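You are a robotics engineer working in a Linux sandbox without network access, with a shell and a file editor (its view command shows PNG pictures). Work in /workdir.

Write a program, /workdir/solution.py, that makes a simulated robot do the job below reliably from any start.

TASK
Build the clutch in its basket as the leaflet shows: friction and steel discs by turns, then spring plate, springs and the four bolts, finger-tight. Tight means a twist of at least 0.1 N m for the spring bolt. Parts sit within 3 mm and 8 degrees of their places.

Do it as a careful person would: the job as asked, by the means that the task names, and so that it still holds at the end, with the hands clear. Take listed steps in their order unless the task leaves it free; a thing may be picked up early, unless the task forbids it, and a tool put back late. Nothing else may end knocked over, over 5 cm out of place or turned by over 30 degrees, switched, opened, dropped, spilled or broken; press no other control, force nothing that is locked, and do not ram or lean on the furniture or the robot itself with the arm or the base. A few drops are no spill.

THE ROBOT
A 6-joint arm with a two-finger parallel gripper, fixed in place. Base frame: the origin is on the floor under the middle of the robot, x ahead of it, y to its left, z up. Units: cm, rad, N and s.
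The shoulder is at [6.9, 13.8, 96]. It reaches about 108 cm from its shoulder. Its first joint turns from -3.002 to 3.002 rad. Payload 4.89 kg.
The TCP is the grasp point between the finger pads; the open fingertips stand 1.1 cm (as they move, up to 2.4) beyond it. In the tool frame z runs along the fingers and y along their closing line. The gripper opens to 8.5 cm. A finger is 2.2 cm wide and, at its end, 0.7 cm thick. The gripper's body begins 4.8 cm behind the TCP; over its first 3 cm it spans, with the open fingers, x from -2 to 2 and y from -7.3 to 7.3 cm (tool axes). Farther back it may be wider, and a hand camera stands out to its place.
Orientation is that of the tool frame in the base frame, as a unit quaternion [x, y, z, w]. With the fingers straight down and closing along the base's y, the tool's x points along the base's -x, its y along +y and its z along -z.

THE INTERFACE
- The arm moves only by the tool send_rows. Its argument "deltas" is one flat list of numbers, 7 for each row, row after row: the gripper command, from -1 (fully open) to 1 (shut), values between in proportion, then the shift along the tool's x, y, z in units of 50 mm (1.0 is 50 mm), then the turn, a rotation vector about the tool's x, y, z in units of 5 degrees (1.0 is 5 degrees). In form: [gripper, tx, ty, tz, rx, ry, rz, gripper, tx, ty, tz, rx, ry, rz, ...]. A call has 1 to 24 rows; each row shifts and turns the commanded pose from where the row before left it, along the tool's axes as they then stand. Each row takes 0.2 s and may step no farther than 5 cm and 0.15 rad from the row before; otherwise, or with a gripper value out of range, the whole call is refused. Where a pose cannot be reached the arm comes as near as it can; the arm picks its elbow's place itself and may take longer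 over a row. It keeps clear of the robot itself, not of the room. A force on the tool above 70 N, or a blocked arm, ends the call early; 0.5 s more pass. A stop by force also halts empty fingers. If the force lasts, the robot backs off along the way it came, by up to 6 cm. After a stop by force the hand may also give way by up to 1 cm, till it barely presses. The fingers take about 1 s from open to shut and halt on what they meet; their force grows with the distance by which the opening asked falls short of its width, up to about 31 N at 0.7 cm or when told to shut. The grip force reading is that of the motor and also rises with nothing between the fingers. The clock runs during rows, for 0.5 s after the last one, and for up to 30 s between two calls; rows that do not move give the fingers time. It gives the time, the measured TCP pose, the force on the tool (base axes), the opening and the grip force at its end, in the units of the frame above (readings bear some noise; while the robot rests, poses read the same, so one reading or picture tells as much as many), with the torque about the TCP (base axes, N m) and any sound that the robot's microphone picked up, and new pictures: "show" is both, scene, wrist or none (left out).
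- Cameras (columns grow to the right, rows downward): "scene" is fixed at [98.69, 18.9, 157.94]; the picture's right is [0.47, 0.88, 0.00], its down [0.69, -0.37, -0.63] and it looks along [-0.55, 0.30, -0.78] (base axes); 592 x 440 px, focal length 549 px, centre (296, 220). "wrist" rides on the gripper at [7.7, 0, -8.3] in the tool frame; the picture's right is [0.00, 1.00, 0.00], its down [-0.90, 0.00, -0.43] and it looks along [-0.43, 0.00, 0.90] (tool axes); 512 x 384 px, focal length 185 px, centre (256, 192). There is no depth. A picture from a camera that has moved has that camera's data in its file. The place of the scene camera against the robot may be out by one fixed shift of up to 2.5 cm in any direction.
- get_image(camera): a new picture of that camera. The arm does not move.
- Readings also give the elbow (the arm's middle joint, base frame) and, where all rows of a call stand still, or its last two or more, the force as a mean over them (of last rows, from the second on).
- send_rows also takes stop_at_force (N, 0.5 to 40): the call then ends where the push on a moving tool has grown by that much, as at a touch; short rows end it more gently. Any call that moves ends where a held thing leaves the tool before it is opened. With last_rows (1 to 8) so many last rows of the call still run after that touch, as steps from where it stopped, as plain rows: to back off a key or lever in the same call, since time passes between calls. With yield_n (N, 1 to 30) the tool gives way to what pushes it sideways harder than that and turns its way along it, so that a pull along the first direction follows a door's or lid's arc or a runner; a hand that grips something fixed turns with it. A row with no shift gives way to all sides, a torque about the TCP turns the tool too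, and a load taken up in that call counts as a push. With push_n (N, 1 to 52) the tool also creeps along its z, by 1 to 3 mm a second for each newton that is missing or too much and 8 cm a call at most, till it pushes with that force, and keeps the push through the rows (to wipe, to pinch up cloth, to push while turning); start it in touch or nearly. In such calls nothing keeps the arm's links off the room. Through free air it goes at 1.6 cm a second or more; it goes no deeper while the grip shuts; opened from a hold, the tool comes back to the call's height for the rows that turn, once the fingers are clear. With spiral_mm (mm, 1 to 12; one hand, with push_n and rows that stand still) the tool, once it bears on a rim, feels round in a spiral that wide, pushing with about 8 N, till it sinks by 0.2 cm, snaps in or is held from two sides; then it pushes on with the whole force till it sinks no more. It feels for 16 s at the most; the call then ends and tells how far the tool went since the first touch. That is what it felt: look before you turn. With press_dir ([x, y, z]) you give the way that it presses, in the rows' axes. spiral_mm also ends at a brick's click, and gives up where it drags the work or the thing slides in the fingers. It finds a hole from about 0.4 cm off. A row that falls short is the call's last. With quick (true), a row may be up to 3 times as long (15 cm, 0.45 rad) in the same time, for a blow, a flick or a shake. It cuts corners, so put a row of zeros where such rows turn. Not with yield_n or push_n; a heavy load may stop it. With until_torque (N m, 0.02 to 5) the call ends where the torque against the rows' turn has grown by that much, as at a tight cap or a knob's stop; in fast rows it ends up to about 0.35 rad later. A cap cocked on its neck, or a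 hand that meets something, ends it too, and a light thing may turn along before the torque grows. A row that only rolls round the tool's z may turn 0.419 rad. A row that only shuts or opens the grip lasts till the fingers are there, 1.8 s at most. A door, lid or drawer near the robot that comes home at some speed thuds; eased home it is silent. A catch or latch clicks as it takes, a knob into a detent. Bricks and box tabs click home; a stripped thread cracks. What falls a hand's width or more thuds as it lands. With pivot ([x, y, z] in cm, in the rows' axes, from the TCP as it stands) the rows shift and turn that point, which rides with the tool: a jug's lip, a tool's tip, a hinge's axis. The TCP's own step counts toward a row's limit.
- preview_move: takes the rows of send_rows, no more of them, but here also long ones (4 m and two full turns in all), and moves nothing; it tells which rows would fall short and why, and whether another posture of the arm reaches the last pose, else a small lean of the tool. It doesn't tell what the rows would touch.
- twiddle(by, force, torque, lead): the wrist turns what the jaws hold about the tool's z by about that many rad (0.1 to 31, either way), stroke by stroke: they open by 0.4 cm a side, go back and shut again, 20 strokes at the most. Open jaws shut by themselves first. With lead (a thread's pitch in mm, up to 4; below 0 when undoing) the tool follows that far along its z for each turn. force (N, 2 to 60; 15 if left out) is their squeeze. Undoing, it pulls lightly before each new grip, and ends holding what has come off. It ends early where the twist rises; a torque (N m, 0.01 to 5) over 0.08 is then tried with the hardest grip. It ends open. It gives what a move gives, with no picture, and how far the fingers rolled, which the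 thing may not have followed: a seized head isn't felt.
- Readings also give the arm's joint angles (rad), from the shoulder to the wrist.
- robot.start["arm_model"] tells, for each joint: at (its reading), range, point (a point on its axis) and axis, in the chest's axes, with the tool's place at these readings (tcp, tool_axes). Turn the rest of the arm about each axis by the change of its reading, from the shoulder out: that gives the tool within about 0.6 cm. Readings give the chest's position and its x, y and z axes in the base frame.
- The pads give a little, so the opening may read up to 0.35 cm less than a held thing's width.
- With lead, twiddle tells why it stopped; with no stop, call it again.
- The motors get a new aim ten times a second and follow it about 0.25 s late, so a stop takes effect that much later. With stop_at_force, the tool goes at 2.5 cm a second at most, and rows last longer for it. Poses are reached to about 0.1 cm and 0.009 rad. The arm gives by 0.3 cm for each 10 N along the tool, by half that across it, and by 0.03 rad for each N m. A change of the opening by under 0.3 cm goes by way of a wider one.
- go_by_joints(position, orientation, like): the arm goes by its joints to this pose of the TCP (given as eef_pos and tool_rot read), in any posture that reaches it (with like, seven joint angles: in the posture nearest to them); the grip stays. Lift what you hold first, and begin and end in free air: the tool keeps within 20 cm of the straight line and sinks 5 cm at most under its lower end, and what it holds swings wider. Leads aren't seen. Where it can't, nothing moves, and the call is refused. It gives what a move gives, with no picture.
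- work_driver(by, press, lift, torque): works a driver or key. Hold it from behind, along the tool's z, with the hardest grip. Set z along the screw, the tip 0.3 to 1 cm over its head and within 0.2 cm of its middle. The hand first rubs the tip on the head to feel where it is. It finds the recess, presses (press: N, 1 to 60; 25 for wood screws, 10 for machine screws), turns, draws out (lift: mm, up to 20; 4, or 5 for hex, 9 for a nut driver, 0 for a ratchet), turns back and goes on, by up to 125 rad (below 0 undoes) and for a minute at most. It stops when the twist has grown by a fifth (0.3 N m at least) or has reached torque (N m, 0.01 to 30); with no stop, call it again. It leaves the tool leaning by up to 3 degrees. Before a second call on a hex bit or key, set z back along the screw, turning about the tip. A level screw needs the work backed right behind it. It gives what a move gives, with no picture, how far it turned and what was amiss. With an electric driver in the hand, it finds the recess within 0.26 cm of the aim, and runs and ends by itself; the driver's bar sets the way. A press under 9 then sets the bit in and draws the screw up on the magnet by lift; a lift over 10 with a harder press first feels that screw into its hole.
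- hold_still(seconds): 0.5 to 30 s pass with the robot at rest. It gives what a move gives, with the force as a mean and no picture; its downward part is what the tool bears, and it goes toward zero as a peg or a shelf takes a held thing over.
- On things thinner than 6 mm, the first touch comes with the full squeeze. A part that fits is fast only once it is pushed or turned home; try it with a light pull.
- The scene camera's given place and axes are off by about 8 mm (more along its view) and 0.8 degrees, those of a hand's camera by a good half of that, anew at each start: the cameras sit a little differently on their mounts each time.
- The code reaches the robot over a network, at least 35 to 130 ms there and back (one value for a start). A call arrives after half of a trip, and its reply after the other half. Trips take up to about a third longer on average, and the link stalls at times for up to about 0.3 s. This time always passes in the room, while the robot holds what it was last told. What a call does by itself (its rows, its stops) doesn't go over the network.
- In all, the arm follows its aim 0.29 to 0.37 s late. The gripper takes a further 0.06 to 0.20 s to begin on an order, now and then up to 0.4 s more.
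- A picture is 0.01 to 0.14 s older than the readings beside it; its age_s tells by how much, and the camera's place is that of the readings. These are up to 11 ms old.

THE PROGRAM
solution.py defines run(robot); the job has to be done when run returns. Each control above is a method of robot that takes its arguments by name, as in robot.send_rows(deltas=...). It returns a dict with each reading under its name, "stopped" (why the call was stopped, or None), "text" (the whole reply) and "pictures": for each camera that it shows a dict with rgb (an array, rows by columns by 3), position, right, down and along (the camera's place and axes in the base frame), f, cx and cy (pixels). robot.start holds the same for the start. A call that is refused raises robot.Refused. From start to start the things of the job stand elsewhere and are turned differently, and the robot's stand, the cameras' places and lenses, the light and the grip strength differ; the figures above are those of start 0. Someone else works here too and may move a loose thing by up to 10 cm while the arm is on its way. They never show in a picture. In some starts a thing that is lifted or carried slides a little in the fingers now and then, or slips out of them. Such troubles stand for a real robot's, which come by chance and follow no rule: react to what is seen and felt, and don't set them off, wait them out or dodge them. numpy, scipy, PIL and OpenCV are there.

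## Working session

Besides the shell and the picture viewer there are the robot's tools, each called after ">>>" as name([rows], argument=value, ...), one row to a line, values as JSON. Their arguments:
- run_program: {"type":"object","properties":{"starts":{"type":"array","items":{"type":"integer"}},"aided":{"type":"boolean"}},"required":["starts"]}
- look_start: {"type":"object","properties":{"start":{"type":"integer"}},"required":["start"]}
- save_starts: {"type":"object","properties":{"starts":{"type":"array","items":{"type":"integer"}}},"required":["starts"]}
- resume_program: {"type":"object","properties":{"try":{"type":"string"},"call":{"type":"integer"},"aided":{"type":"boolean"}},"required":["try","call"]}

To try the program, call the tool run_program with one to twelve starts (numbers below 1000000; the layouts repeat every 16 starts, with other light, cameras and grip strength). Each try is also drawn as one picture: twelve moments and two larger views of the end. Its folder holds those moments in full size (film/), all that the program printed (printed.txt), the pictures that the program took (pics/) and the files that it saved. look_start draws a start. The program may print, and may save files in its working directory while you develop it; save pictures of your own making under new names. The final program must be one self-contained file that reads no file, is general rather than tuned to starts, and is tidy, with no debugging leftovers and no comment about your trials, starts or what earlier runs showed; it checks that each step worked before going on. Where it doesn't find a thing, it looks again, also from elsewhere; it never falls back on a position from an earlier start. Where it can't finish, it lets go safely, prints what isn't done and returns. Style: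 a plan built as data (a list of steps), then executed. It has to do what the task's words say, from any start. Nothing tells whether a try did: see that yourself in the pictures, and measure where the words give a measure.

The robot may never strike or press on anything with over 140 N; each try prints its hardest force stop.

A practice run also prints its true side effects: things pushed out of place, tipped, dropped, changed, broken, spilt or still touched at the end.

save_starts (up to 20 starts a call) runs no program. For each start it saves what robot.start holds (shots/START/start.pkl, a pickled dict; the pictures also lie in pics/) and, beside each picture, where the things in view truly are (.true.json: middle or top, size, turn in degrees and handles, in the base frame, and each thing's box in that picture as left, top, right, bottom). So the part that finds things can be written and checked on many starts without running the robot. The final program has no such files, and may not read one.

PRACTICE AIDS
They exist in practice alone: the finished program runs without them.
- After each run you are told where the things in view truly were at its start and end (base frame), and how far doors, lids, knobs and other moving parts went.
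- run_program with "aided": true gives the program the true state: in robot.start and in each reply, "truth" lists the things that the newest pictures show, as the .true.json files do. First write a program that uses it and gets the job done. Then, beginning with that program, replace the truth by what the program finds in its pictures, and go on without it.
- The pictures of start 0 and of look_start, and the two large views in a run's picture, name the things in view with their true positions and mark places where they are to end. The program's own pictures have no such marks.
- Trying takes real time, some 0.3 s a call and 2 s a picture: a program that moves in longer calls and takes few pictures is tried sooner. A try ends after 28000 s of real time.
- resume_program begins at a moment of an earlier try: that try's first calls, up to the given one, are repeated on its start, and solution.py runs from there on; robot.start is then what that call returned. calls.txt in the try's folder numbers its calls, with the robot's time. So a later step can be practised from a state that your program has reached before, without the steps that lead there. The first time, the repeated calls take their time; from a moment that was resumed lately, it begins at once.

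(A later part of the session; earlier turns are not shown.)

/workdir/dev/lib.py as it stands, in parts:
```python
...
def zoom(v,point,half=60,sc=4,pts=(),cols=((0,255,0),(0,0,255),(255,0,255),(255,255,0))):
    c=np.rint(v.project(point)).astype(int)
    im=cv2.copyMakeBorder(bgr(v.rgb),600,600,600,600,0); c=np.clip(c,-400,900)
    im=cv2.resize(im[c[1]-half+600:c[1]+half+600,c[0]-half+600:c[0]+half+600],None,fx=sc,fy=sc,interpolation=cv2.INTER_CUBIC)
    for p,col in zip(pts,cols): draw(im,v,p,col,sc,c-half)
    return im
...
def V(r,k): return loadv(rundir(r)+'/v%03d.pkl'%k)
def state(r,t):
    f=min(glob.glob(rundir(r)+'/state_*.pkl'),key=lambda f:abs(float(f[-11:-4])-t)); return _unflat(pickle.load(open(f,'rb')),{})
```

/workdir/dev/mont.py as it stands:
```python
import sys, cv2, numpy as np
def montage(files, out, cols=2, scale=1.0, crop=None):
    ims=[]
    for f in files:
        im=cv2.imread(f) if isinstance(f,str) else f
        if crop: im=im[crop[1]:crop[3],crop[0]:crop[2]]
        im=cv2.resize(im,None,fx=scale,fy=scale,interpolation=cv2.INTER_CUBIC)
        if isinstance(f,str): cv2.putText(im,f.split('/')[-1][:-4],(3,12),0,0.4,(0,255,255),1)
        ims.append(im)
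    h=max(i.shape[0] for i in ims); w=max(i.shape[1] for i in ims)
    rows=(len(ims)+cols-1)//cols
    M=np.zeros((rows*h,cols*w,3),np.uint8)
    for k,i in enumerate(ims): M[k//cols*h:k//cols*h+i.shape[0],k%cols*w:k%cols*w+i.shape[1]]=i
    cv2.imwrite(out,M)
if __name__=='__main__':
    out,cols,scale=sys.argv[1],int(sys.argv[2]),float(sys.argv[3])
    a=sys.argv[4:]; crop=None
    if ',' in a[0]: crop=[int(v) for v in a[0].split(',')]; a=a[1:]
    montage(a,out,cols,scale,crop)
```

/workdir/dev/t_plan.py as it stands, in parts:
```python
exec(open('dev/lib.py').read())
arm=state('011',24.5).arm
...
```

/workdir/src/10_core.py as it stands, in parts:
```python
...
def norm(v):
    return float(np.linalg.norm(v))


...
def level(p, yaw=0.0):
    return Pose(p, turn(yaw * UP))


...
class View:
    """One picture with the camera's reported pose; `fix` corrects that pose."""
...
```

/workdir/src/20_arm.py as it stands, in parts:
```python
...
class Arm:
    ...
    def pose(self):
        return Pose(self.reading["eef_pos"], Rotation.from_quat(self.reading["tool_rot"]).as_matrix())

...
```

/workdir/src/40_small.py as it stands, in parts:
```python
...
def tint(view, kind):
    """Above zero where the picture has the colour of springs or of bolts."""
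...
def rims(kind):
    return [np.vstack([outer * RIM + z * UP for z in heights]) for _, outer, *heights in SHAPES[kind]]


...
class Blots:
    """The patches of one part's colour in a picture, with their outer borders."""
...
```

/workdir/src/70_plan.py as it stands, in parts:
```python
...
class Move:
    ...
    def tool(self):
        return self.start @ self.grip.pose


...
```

>>> run_program(starts=[11,6])

```text
start 11: the program crashed; ended at 536 s after 216 calls; force stops 0; side effects: none; picture: runs/014_start11/film.png
truly, at the start (base frame, cm): friction disc middle [14.7, 56.5, 75.5], turned 3.0 degrees; toothed steel disc middle [51.8, 56.3, 75.5], turned 5.0 degrees; friction disc middle [0.3, 55.7, 75.5], turned 25.0 degrees; toothed steel disc middle [66.2, 55.7, 75.5], turned 18.0 degrees; friction disc middle [14.0, 70.9, 75.5], turned 47.0 degrees; toothed steel disc middle [52.3, 70.7, 75.5], turned 33.0 degrees; friction disc middle [-0.4, 70.1, 75.5], turned 69.0 degrees; spring plate middle [66.5, 65.0, 76.6], turned -137.0 degrees; clutch spring middle [27.0, 63.5, 75.2], turned -21.0 degrees; clutch spring middle [30.7, 57.9, 77.1], turned 0.0 degrees; clutch spring middle [33.6, 62.7, 75.2], turned -16.0 degrees; clutch spring middle [49.2, 57.1, 76.6], turned 29.0 degrees; spring bolt middle [26.1, 52.9, 75.8], turned 0.0 degrees; spring bolt middle [30.7, 52.9, 75.8], turned 0.0 degrees; spring bolt middle [35.3, 52.9, 75.8], turned 0.0 degrees; spring bolt middle [41.3, 46.7, 75.1], turned 139.0 degrees
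truly, at the end (base frame, cm): friction disc middle [33.0, 73.0, 79.0], turned -61.0 degrees; spring plate middle [33.0, 73.0, 80.2], turned -90.0 degrees; clutch spring middle [34.8, 74.9, 80.9], turned -62.0 degrees; clutch spring middle [49.2, 57.1, 76.6], turned 29.0 degrees; spring bolt middle [30.7, 52.9, 75.8], turned 0.0 degrees; spring bolt middle [35.3, 52.9, 75.8], turned 0.0 degrees; spring bolt middle [41.3, 46.7, 75.1], turned 139.0 degrees; disc board middle [59.3, 63.2, 74.7], turned -2.0 degrees; bolt holder middle [33.0, 55.5, 75.4], turned 0.0 degrees; clutch leaflet middle [42.6, 96.2, 87.3], turned -9.0 degrees; disc board middle [7.1, 63.3, 74.7], turned 3.0 degrees
n 459.5 spring [-6.  -9.5  1.3] basket 0.1 w 1.65 lean 0 0 tilt 0 []
  refit spring [-0.05  0.05 -0.11] tilt 0 3.0 share 0.78
plan 465.1 spring [-6.1 -9.4  1.2] basket 0.1 w 1.65 lean 0 0 tilt 0 []
  took [0.05 0.12 0.01] 1.65 [-0.4  0.3  0.8]
  in hand [-0.1  -0.04 -0.05] [0.2 2.3 0. ] 0.85 1.65
  lowered 2.3 [0.  1.3 0.6]
  spiral oint angles: [1.087, 0.864, 0.0, 1.129, 1.988, 1.606, -1.264]
elbow: [20.66, 28.89, 123.69]
joints allow a turn about the tool's z of: [4.189, -1.745]
the tool went since the first touch: [0.08, 0.03, -2.38]
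chest position: [-0.0, -0.0, 95.99]
chest axes: [[1.0, 0.0, 0.0], [0.0, 1.0, 0.0], [0.0, 0.0, 1.0]]
stopped in row 3: it sank and bears again, or is held from two sides; the commanded pose is now the measured one
  lowered -0.13 [ 0.  -0.5  2.7]
plan 486.2 spring [ -2.4 -15.1   3. ] basket 0.1 w 1.65 lean 0 0 tilt 0 []
  refit spring [ 0.04  0.12 -0.  ] tilt 0 6.5 share 0.62
plan 494.4 spring [ -2.4 -15.    3. ] basket 0.1 w 1.65 lean 0 0 tilt 0 []
  took [-0.07 -0.05  0.02] 1.66 [ 0.6  0.4 -0.9]
  in hand [-0.01  0.   -0.01] [ 0.3  0.2 -0. ] 0.75 1.66
  lowered 2.17 [-0.2  0.1 -0.7]
  spiral ]
mean force: [0.53, 0.92, 6.96]
wrist_torque: [0.01, -0.11, 0.02]
gripper_width: 1.66
grasp_force: 20.8
joint angles: [1.056, 0.777, 0.0, 1.311, 2.094, 1.578, 0.276]
elbow: [20.04, 26.3, 126.43]
joints allow a turn about the tool's z of: [2.793, -3.316]
the tool went since the first touch: [-0.26, -0.12, -0.5]
chest position: [-0.0, -0.02, 95.99]
chest axes: [[1.0, 0.0, 0.0], [0.0, 1.0, 0.0003], [0.0, -0.0003, 1.0]]
  lowered -0.67 [3.3 1.4 1.9]
plan 529.6 spring [ 16.  -16.    2.8] basket 0.2 w 1.65 lean 10 0 tilt 0 []
  refit spring [ 0.08  0.19 -0.44] tilt 10 7.9 share 0.37
Traceback (most recent call last):
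  File "solution.py", line 1793, in run
    action(job, kind)
    ~~~~~~^^^^^^^^^^^
  File "solution.py", line 1755, in fit_over_posts
    goal = job.fetch(kind)
  File "solution.py", line 1689, in fetch
    self.take(self.next_move(kind))
              ~~~~~~~~~~~~~~^^^^^^
  File "solution.py", line 1595, in next_move
    self.inspect(move)
    ~~~~~~~~~~~~^^^^^^
  File "solution.py", line 1558, in inspect
    raise Trouble(f"the {part.kind} is not where it was")
<run_path>.Trouble: the spring is not where it was

start 6: the program ran to its end; ended at 1249 s after 314 calls; force stops 0; side effects: none; picture: runs/014_start6/film.png
truly, at the start (base frame, cm): friction disc middle [18.1, 64.7, 75.5], turned -1.0 degrees; toothed steel disc middle [57.6, 64.2, 75.5], turned 5.0 degrees; friction disc middle [3.7, 65.0, 75.5], turned 21.0 degrees; toothed steel disc middle [72.0, 63.6, 75.5], turned 19.0 degrees; friction disc middle [18.4, 79.1, 75.5], turned 43.0 degrees; toothed steel disc middle [58.2, 78.6, 75.5], turned 33.0 degrees; friction disc middle [4.0, 79.4, 75.5], turned 65.0 degrees; spring plate middle [68.7, 82.8, 76.3], turned 74.0 degrees; clutch spring middle [32.3, 66.4, 75.2], turned 110.0 degrees; clutch spring middle [35.7, 62.9, 77.1], turned 0.0 degrees; clutch spring middle [43.2, 67.9, 75.2], turned -57.0 degrees; clutch spring middle [44.9, 59.5, 77.1], turned -24.0 degrees; spring bolt middle [29.6, 54.0, 75.1], turned 119.0 degrees; spring bolt middle [35.7, 57.9, 75.8], turned 0.0 degrees; spring bolt middle [36.2, 52.2, 75.1], turned 166.0 degrees; spring bolt middle [47.9, 53.1, 75.1], turned 2.0 degrees
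truly, at the end (base frame, cm): friction disc middle [38.0, 78.0, 78.0], turned 0.0 degrees; friction disc middle [38.1, 78.0, 79.0], turned -60.0 degrees; friction disc middle [38.1, 78.0, 78.5], turned -120.0 degrees; spring plate middle [38.0, 78.0, 80.2], turned 90.0 degrees; clutch spring middle [39.9, 76.2, 80.9], turned 152.0 degrees; clutch spring middle [36.2, 79.8, 80.9], turned 45.0 degrees; clutch spring middle [39.8, 79.8, 80.9], turned -101.0 degrees; clutch spring middle [36.1, 76.1, 80.9], turned -67.0 degrees; spring bolt middle [36.2, 79.8, 82.2], turned 119.0 degrees; spring bolt middle [39.8, 79.8, 82.2], turned 0.0 degrees; spring bolt middle [36.2, 76.2, 82.1], turned 139.0 degrees; spring bolt middle [39.8, 76.2, 82.2], turned -31.0 degrees; bolt holder middle [37.9, 60.5, 75.4], turned 0.0 degrees; clutch leaflet middle [30.4, 102.7, 87.3], turned -3.0 degrees; disc board middle [65.1, 71.1, 74.7], turned -2.0 degrees; disc board middle [11.0, 72.0, 74.7], turned -1.0 degrees
orce: 0.0
joint angles: [1.025, 0.92, 0.0, 0.97, 1.881, 1.557, -0.382]
elbow: [22.95, 29.24, 121.69]
chest position: [-0.01, -0.02, 96.01]
chest axes: [[1.0, 0.0, 0.0], [0.0, 1.0, 0.0], [0.0, 0.0, 1.0]]
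fingers rolled: 3.159
strokes: 4
stopped: the twist at the wrist rose to the torque asked for
plan 1063.7 bolt [  9.9 -24.9   1.2] basket 0.0 w 1.12 lean 0 0 tilt 0 []
  refit bolt [ 0.07 -0.02  0.08] tilt 0 2.9 share 0.92
plan 1070.0 bolt [  9.9 -24.9   1.2] basket 0.0 w 1.12 lean 0 0 tilt 0 []
  took [ 0.17 -0.03 -0.  ] 1.4 [-0.6 -0.5  1.3]
  in hand [-0.05 -0.04  0.01] [ 0.2 -0.1  0. ] 0.44 1.4
  lowered 0.52 [-0.4 -0.3  0.5]
  spiral int angles: [0.984, 0.939, 0.0, 0.929, 1.88, 1.552, -0.592]
elbow: [24.55, 29.17, 121.13]
joints allow a turn about the tool's z of: [3.665, -2.443]
the tool went since the first touch: [0.03, 0.17, -0.49]
chest position: [-0.01, -0.02, 96.01]
chest axes: [[1.0, 0.0, 0.0], [0.0, 1.0, 0.0], [0.0, 0.0, 1.0]]
stopped in row 3: it sank and bears again, or is held from two sides; the commanded pose is now the measured one
  lowered 0.03 [0.7 0.9 0.4]
  twiddle time: 1154.3
eef_pos: [39.87, 76.16, 85.28]
tool_rot: [0.765, 0.644, 0.003, -0.01]
force: [0.1, 0.0, 0.4]
mean force: [0.1, -0.21, -0.06]
wrist_torque: [-0.02, -0.01, 0.02]
gripper_width: 2.1
grasp_force: 0.1
joint angles: [0.986, 0.944, 0.0, 0.927, 1.883, 1.555, 2.728]
elbow: [24.05, 28.86, 121.02]
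chest position: [-0.01, -0.02, 96.01]
chest axes: [[1.0, 0.0, 0.0], [0.0, 1.0, 0.0], [0.0, 0.0, 1.0]]
fingers rolled: 19.024
strokes: 7
  twiddle time: 1214.6
eef_pos: [39.83, 76.11, 85.02]
tool_rot: [0.766, 0.643, 0.007, -0.005]
force: [0.0, -0.1, 0.2]
mean force: [-0.15, 0.01, -0.02]
wrist_torque: [-0.01, 0.03, -0.01]
gripper_width: 2.08
grasp_force: 0.1
joint angles: [0.99, 0.944, 0.0, 0.934, 1.894, 1.566, 2.735]
elbow: [24.3, 29.33, 121.03]
chest position: [-0.01, -0.02, 96.01]
chest axes: [[1.0, 0.0, 0.0], [0.0, 1.0, 0.0], [0.0, 0.0, 1.0]]
fingers rolled: 15.708
strokes: 6
  twiddle time: 1248.2
eef_pos: [39.81, 76.11, 84.97]
tool_rot: [-0.234, 0.972, 0.007, 0.006]
force: [1.0, -1.1, -0.1]
mean force: [-0.23, -0.12, 0.12]
wrist_torque: [0.04, 0.01, 0.02]
gripper_width: 1.94
grasp_force: 0.1
joint angles: [0.991, 0.944, 0.0, 0.937, 1.901, 1.569, 0.517]
elbow: [24.3, 29.33, 121.03]
chest position: [-0.01, -0.02, 96.01]
chest axes: [[1.0, 0.0, 0.0], [0.0, 1.0, 0.0], [0.0, 0.0, 1.0]]
fingers rolled: 3.368
strokes: 4
stopped: the twist at the wrist rose to the torque asked for
```

View /workdir/runs/014_start6/film.png

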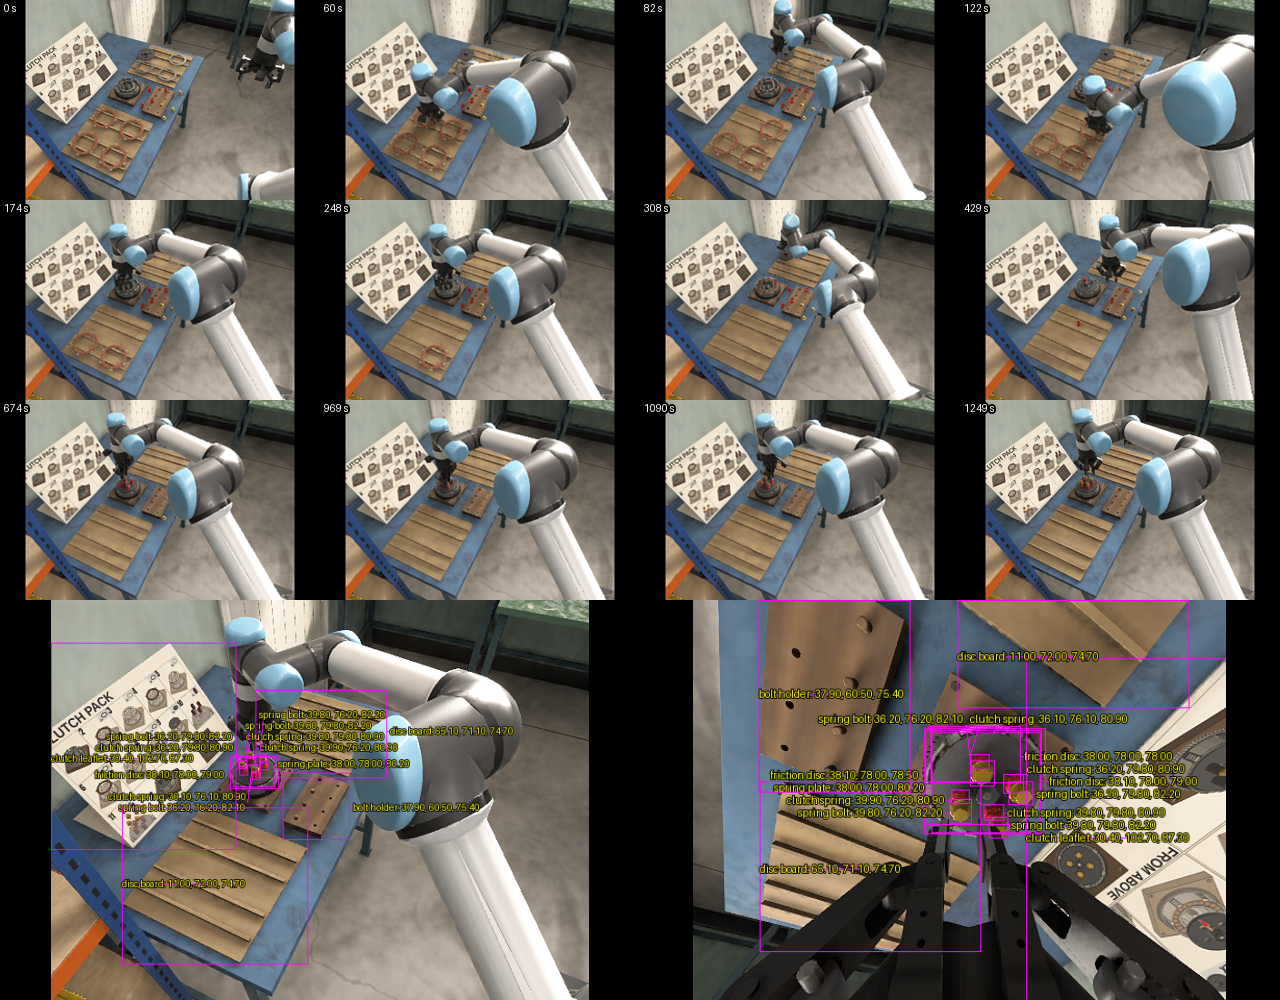

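```bash
cd /workdir && grep -E "^(plan|stock|search|basket|  (refit|took|in hand|lowered|stack)|the tool went|fingers rolled|strokes|stopped:|  twiddle)" runs/014_start6/printed.txt | cut -c1-110 | awk '{printf "%s%s", (/^plan|^stock|^search/ ? "\n" : " |"), $0}' | sed 's/  */ /g' | cut -c1-420
```

```text
 |basket [37.92 77.98 73.94] -0.06 0.85 bench 73.97 fix [-0.35 0.21 -0.87]
stock {'friction': 4, 'steel': 3, 'plate': 1, 'spring': 4, 'bolt': 4}
plan 24.8 friction [-19.7 1.1 1.7] basket 1.6 w 1.95 lean 0 0 tilt 0 [] | refit friction [0.03 0.01 0.02] tilt 0 0.5 share 0.91
plan 52.5 friction [-19.6 1.1 1.7] basket 1.7 w 1.95 lean 0 0 tilt 0 [] | took [-0.02 -0.11 0.06] 1.94 [ 0.6 -0.5 -0.4] | in hand [-0.08 0.06 0.03] [-0.4 0.1 0.2] 0.92 1.94 | stack 0.06 [ 1.1 0.9 -0.6]
plan 79.7 steel [20.2 0.6 1.6] basket 0.6 w 1.42 lean 0 0 tilt 0 [] | refit steel [-0.01 0.02 0.03] tilt 0 0.1 share 0.99
plan 85.8 steel [20.2 0.6 1.6] basket 0.6 w 1.42 lean 0 0 tilt 0 [] | took [ 0.06 -0.05 -0.05] 1.48 [-0.2 0. 2.2] | in hand [-0.14 0.07 -0.02] [0. 0.1 1.6] 1.0 1.48 | stack 0.16 [-0.5 -0.1 0.3]
plan 109.8 friction [-20. -13.3 1.7] basket 0.7 w 1.22 lean 0 0 tilt 0 [] | refit friction [-0. -0.01 -0.03] tilt 0 0.6 share 0.91
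plan 115.8 friction [-20. -13.3 1.7] basket 0.7 w 1.22 lean 0 0 tilt 0 [] | took [ 0.04 0.1 -0.03] 1.23 [-0.2 0.7 0.3] | in hand [ 0.01 -0.11 -0. ] [-0.3 0.1 0.9] 0.94 1.23 | stack 0.04 [-0.4 -0.3 -0.1]
plan 143.5 steel [ 19.6 -13.8 1.6] basket 0.6 w 1.42 lean 0 0 tilt 0 [] | refit steel [-0. -0. 0.05] tilt 0 0.3 share 0.97
plan 150.9 steel [ 19.6 -13.8 1.6] basket 0.6 w 1.42 lean 0 0 tilt 0 [] | took [0.09 0.09 0.05] 1.39 [ 0.2 0.2 -0.4] | in hand [-0.09 0.06 0.03] [ 0. -0.1 1.3] 0.85 1.39 | stack -0.09 [2.3 2.1 1.2]
plan 179.3 friction [-34. 1.4 1.7] basket 0.7 w 1.22 lean 0 0 tilt 0 [] | refit friction [-0.05 0.03 0.08] tilt 0 1.5 share 0.85
plan 185.6 friction [-34. 1.4 1.7] basket 0.7 w 1.22 lean 0 0 tilt 0 [] | took [ 0.1 -0.03 -0.02] 1.18 [-0.1 -0.2 0.1] | in hand [ 0.11 -0.13 0.03] [ 0.1 0.3 -0.4] 0.9 1.18 | stack -0.0 [0.1 0.7 0.6]
plan 215.1 steel [ 33.9 -14.4 1.6] basket 0.6 w 1.42 lean 0 0 tilt 0 [] | refit steel [ 0.04 0.04 -0.02] tilt 0 0.2 share 0.99
plan 222.6 steel [ 34. -14.3 1.6] basket 0.7 w 1.42 lean 0 0 tilt 0 [] | took [-0.01 0.1 0.01] 1.48 [ 0.7 0.8 -0.3] | in hand [0.12 0.02 0.05] [0. 0.3 1.7] 0.91 1.48 | stack -0.0 [-0.3 0.4 0.7]
plan 251.6 friction [-34.3 -13. 1.7] basket 0.4 w 1.95 lean 0 0 tilt 0 [] | refit friction [-0.08 -0.06 -0.01] tilt 0 0.5 share 0.72
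plan 258.1 friction [-34.4 -13. 1.7] basket 0.4 w 1.95 lean 0 0 tilt 0 [] | took [-0.05 -0.02 -0.02] 1.95 [ 0.4 0.3 -0.9] | in hand [-0.07 -0.09 0.08] [-0.1 -0.3 -0.4] 1.0 1.95 | stack 0.12 [0.2 0.4 0.4]
plan 291.3 plate [30.8 4.8 2.2] rest 12.0 w 2.2 lean 40 43 tilt 0 [] | refit plate [-0.07 0.04 -0.29] tilt 8 7.1 share 0.87
plan 305.0 plate [30.8 4.8 1.9] rest 11.2 w 2.2 lean 32 29 tilt 0 [] | took [ 0.04 0.05 -0.08] 2.19 [-0.3 -0.2 0.5] | in hand [ 0.05 -0.18 -0.15] [-1.4 0.4 -0.1] 0.93 2.19
plan 327.7 plate [ 19.7 -13.7 1.9] basket 1.4 w 2.2 lean 0 0 tilt 0 [] | refit plate [ 0.04 -0.03 -0.03] tilt 0 1.4 share 0.78
plan 334.9 plate [ 19.7 -13.7 1.9] basket 1.4 w 2.2 lean 0 0 tilt 0 [] | took [ 0.07 -0.06 0.04] 2.21 [ 0.4 -0.4 1.1] | in hand [-0.01 -0.16 -0.11] [ 0.2 -0.2 0.6] 0.9 2.21 | lowered 2.91 [ 0.4 0.1 -0.4] |the tool went since the first touch: [-0.03, 0.08, -1.5] | lowered 1.41 [ 0.6 0.3 -0.5] |the tool went since the first touch: [-0.01, 0.03, -1.52] | lowered -0.13 [-0.1 -0.4 0.7]
plan 363.3 spring [ 5.2 -10.1 1.3] basket 0.1 w 1.65 lean 0 0 tilt 0 [] | refit spring [0.02 0.01 0.03] tilt 0 0.8 share 0.79
plan 370.2 spring [ 5.2 -10.1 1.3] basket 0.1 w 1.65 lean 0 0 tilt 0 [] | took [-0.06 -0. -0. ] 1.65 [ 0.2 0. -0.5] | in hand [ 0.09 -0.02 -0.06] [0.4 6.5 0. ] 0.85 1.65 | lowered 1.88 [ 0. 0.8 -0.6] |the tool went since the first touch: [-0.04, -0.02, -0.89] | lowered 0.09 [ 1.5 -0.1 3.2]
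plan 391.3 spring [ -5.7 -11.6 1.3] basket 2.0 w 1.65 lean 8 0 tilt 0 [] | refit spring [-0.04 -0.05 -0.01] tilt 8 6.0 share 0.59
plan 398.1 spring [ -5.7 -11.6 1.3] rest 11.6 w 1.65 lean 20 20 tilt 0 [] | took [ 0.08 -0.05 -0.08] 1.67 [ 0.2 -0.4 0.8] | in hand [-0.2 0.05 -0.06] [ -0.1 -29.1 0. ] 0.4 1.67
plan 424.7 spring [ -2.3 -15.1 3.1] basket 0.1 w 1.65 lean 0 0 tilt 0 [] | refit spring [ 0.03 0.1 -0.14] tilt 0 5.5 share 0.86
plan 432.0 spring [ -2.3 -15. 3. ] basket 0.1 w 1.65 lean 0 0 tilt 0 [] | took [-0.01 0.03 -0.04] 1.67 [-0.6 0.2 0.6] | in hand [-0. -0.07 -0.03] [0.1 2.2 0. ] 0.85 1.67 | lowered -0.19 [-0.5 0.4 1.2]
plan 449.3 spring [ 6.9 -18.5 3.1] basket 0.1 w 1.65 lean 0 0 tilt 0 [] | refit spring [ 0.02 0.08 -0.13] tilt 0 5.1 share 0.83
plan 457.4 spring [ 6.9 -18.4 2.9] basket 0.1 w 1.65 lean 0 0 tilt 0 [] | took [-0.14 0.03 -0. ] 1.63 [-0.3 0.1 0.2] | in hand [-0.07 -0.03 0. ] [-0.1 -0.1 0. ] 0.75 1.63 | lowered 2.15 [2.3 0.8 0.6] |the tool went since the first touch: [0.13, 0.09, -2.37] | lowered -0.25 [ 0. -0.5 -0.7]
plan 479.5 spring [-19.8 -6.1 1.8] basket 0.1 w 1.65 lean 0 0 tilt 0 [] | refit spring [-0.07 -0.5 -0.18] tilt 0 3.2 share 0.82
plan 485.3 spring [-19.9 -6.5 1.7] basket 0.1 w 1.65 lean 0 0 tilt 0 [] | took [-0.06 -0.21 -0.04] 1.66 [-0.1 0.3 -0.7] | in hand [-0.11 -0.03 -0.01] [-0.6 0.7 -0. ] 0.74 1.66 | lowered 2.17 [-2.9 2.3 -1.2] |the tool went since the first touch: [0.04, 0.09, -0.05] | lowered -0.2 [-10.1 0.5 6.6]
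plan 528.3 bolt [ -2.4 -20.1 1.9] basket 0.1 w 1.12 lean 0 0 tilt 0 [] | refit bolt [ 0.05 -0.03 0.08] tilt 0 5.5 share 0.87
plan 536.5 bolt [ -2.3 -20.1 2. ] basket 0.0 w 1.12 lean 0 0 tilt 0 [] | took [ 0.01 0.03 -0.03] 1.41 [-0.2 -0.6 -0.3] | in hand [ 0.01 -0.15 -0.07] [ 0.3 0.5 -0. ] 0.54 1.41 | lowered 0.08 [-0.2 0.7 0.8] | twiddle time: 612.9 |fingers rolled: 18.85 |strokes: 7 | twiddle time: 673.5 |fingers rolled: 15.708 |strokes: 6 | twiddle time: 706.5 |fingers rolled: 3.543 |strokes: 4 |stopped: the twist at the wrist rose to th
plan 707.3 bolt [ -8.4 -23.9 1.2] basket 0.2 w 1.12 lean 0 0 tilt 0 [] | refit bolt [ 0.03 -0.05 0.12] tilt 0 3.2 share 0.86
plan 713.2 bolt [ -8.3 -24. 1.3] basket 0.1 w 1.12 lean 0 0 tilt 0 [] | took [ 0.07 0.03 -0.03] 1.37 [ 0. -0.2 -0.1] | in hand [ 0.11 -0.13 -0.05] [ 0.3 0.1 -0. ] 0.5 1.37 | lowered 0.12 [0. 0.2 1.3] | twiddle time: 792.1 |fingers rolled: 18.85 |strokes: 7 | twiddle time: 852.1 |fingers rolled: 15.708 |strokes: 6 | twiddle time: 885.3 |fingers rolled: 3.543 |strokes: 4 |stopped: the twist at the wrist rose to the tor
plan 886.1 bolt [ -1.8 -25.7 1.2] basket 0.0 w 1.12 lean 0 0 tilt 0 [] | refit bolt [ 0.03 -0.04 0.02] tilt 0 3.0 share 0.88
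plan 892.0 bolt [ -1.8 -25.8 1.2] basket 0.0 w 1.12 lean 0 0 tilt 0 [] | took [ 0.07 -0.02 -0.02] 1.32 [0.2 0.4 0.9] | in hand [ 0.05 0.01 -0.01] [-0.1 0. -0. ] 0.53 1.32 | lowered -0.07 [-0.1 0.5 0.4] | twiddle time: 969.3 |fingers rolled: 18.85 |strokes: 7 | twiddle time: 1029.9 |fingers rolled: 15.708 |strokes: 6 | twiddle time: 1062.9 |fingers rolled: 3.159 |strokes: 4 |stopped: the twist at the wrist rose to the
plan 1063.7 bolt [ 9.9 -24.9 1.2] basket 0.0 w 1.12 lean 0 0 tilt 0 [] | refit bolt [ 0.07 -0.02 0.08] tilt 0 2.9 share 0.92
plan 1070.0 bolt [ 9.9 -24.9 1.2] basket 0.0 w 1.12 lean 0 0 tilt 0 [] | took [ 0.17 -0.03 -0. ] 1.4 [-0.6 -0.5 1.3] | in hand [-0.05 -0.04 0.01] [ 0.2 -0.1 0. ] 0.44 1.4 | lowered 0.52 [-0.4 -0.3 0.5] |the tool went since the first touch: [0.03, 0.17, -0.49] | lowered 0.03 [0.7 0.9 0.4] | twiddle time: 1154.3 |fingers rolled: 19.024 |strokes: 7 | twiddle time: 1214.6 |fingers rolled: 15.708 |strokes: 6 | twiddle tim
```

```bash
cd /workdir && cat > dev/t_x.py <<'EOF'
exec(open('dev/lib.py').read())
ims=[]
for run in ('014_start6','014_start11'):
  L=open(f'runs/{run}/trace.txt').read().splitlines()
  for i,l in enumerate(L):
    if 'in hand' in l:
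        k=int([m for m in L[:i] if m.startswith('picture')][-1].split()[1]); v=V(run,k)
        if 1.25<v.width<1.7 and v.time>350 and len(ims)<15:
            im=zoom(v,v.tool([0,0,2.8]),40,4); cv2.putText(im,f'{run[-2:]} {k}',(5,20),0,.6,(0,255,0)); ims.append(im)
montage(ims,'m1.png',5)
EOF
python3 dev/t_x.py; grep -A14 "plan 486" runs/014_start11/trace.txt | tail -3;  grep -A40 "plan 494" runs/014_start11/trace.txt | grep -E "^send|^##" | cut -c1-150
```

```text
##   took [-0.07 -0.05  0.02] 1.66 [ 0.6  0.4 -0.9]
send 500.5 [30.6  57.93 81.42] [30.54, 57.89, 81.43] [-0.6, -1.5, -0.3] 0.0 1.66  
send 503.4 [31.06 71.04 87.77] [31.03, 71.0, 87.84] [0.0, 0.5, 0.4] 0.0 1.66  
## plan 494.4 spring [ -2.4 -15.    3. ] basket 0.1 w 1.65 lean 0 0 tilt 0 []
send 496.2 [30.6  57.93 81.46] [30.54, 57.88, 81.53] [0.2, 0.0, 0.8] 2.55 2.55  
send 497.9 [30.6  57.93 79.42] [30.53, 57.89, 79.44] [-0.6, -0.4, 0.2] 2.55 2.55  
send 499.2 [30.6  57.93 79.42] [30.53, 57.88, 79.44] [0.6, 0.4, -0.9] 0.0 1.66  
##   took [-0.07 -0.05  0.02] 1.66 [ 0.6  0.4 -0.9]
send 500.5 [30.6  57.93 81.42] [30.54, 57.89, 81.43] [-0.6, -1.5, -0.3] 0.0 1.66  
send 503.4 [31.06 71.04 87.77] [31.03, 71.0, 87.84] [0.0, 0.5, 0.4] 0.0 1.66  
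##   in hand [-0.01  0.   -0.01] [ 0.3  0.2 -0. ] 0.75 1.66
send 504.9 [31.07 71.03 86.28] [31.03, 71.01, 86.25] [0.1, -0.2, -0.5] 0.0 1.66  
send 506.6 [31.07 71.03 83.27] [31.02, 71.1, 85.6] [-0.2, 0.1, -0.7] 0.0 1.66 stopped in row 6: the force on the tool changed by as much as was asked;
##   lowered 2.17 [-0.2  0.1 -0.7]
send 525.5 [31.02 71.1  85.6 ] [30.85, 70.94, 82.75] [5.0, -2.8, 8.5] 0.0 1.66  
##   spiral ]
send 526.8 [30.85 70.94 83.23] [30.85, 70.93, 82.76] [3.3, 1.4, 1.9] 0.0 1.66 stopped in row 2: the force on the tool changed by as much as was asked;
##   lowered -0.67 [3.3 1.4 1.9]
send 528.3 [30.85 70.93 82.76] [30.86, 70.93, 82.75] [0.6, 0.3, -0.6] 2.36 2.42  
send 529.6 [30.85 70.93 85.76] [30.63, 70.93, 85.8] [0.2, -0.1, 0.0] 2.36 2.42  
## plan 529.6 spring [ 16.  -16.    2.8] basket 0.2 w 1.65 lean 10 0 tilt 0 []
send 532.5 [53.   61.24 87.03] [53.1, 61.21, 87.08] [-0.8, -0.4, 0.1] 2.55 2.55  
send 536.2 [48.59 57.02 81.78] [48.59, 57.14, 81.65] [0.0, -1.0, -0.3] 2.55 2.55  
##   refit spring [ 0.08  0.19 -0.44] tilt 10 7.9 share 0.37
```

View /workdir/m1.png

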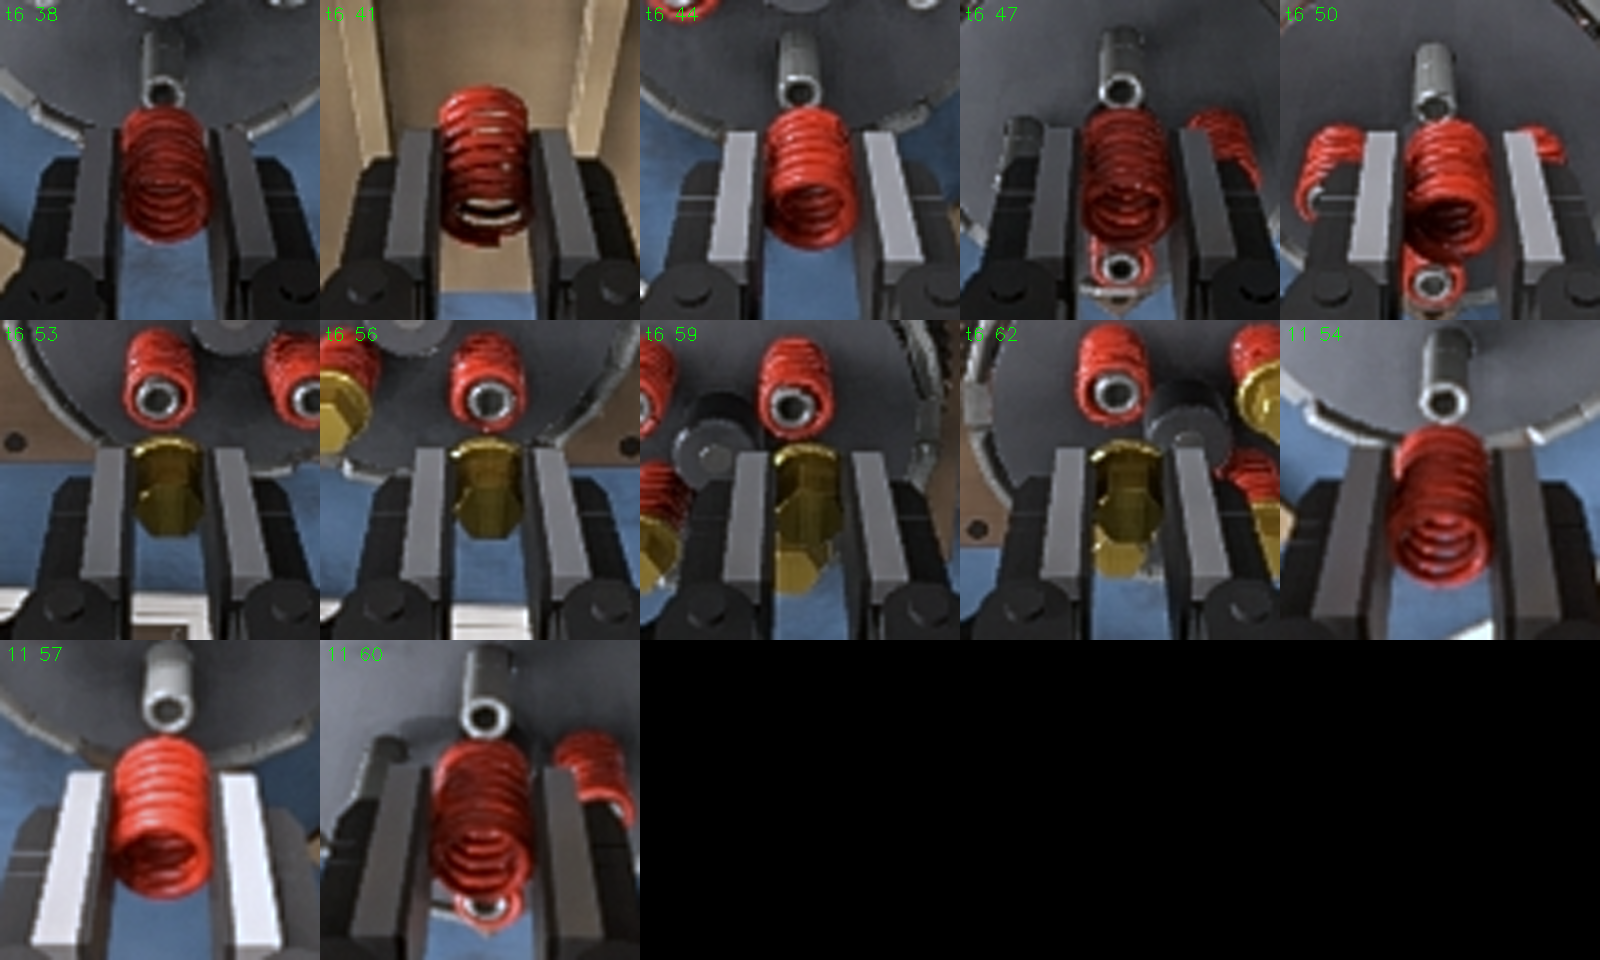

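```bash
cd /workdir && cat > dev/t_x.py <<'EOF'
exec(open('dev/lib.py').read())
ims=[]
job=state('014_start11',530); sc=job.scene
p=min(sc.loose,key=lambda p:norm(p.pose.p-[49.2,57.1,76.6])); print(p.pose.p)
for k in (61,62):
    v=V('014_start11',k); pose=level([49.2,57.1,76.62])
    ims.append(zoom(v,pose.p,30,5,[pose(np.vstack(rims('spring')))]))
    b=Blots(v,'spring'); w=View.__new__(View); w.__dict__=dict(v.__dict__); w.rgb=np.dstack([b.mask*255,v.free*100,np.clip(tint(v,'spring')*300+100,0,255)]); ims.append(zoom(w,pose.p,30,5))
for k in (51,52,54,55,57,58):
    v=V('014_start6',k); c={51:[35.7,57.9,76],52:[35.7,57.9,76],54:[29.6,54,75.2],55:[29.6,54,75.2],57:[36.2,52.2,75.2],58:[36.2,52.2,75.2]}[k]
    ims.append(zoom(v,np.array(c),18,8))
montage([cv2.resize(i,(300,300)) for i in ims],'m1.png',5)
EOF
python3 dev/t_x.py
```

```text
[49.02085619 56.99612902 76.81401507]
```

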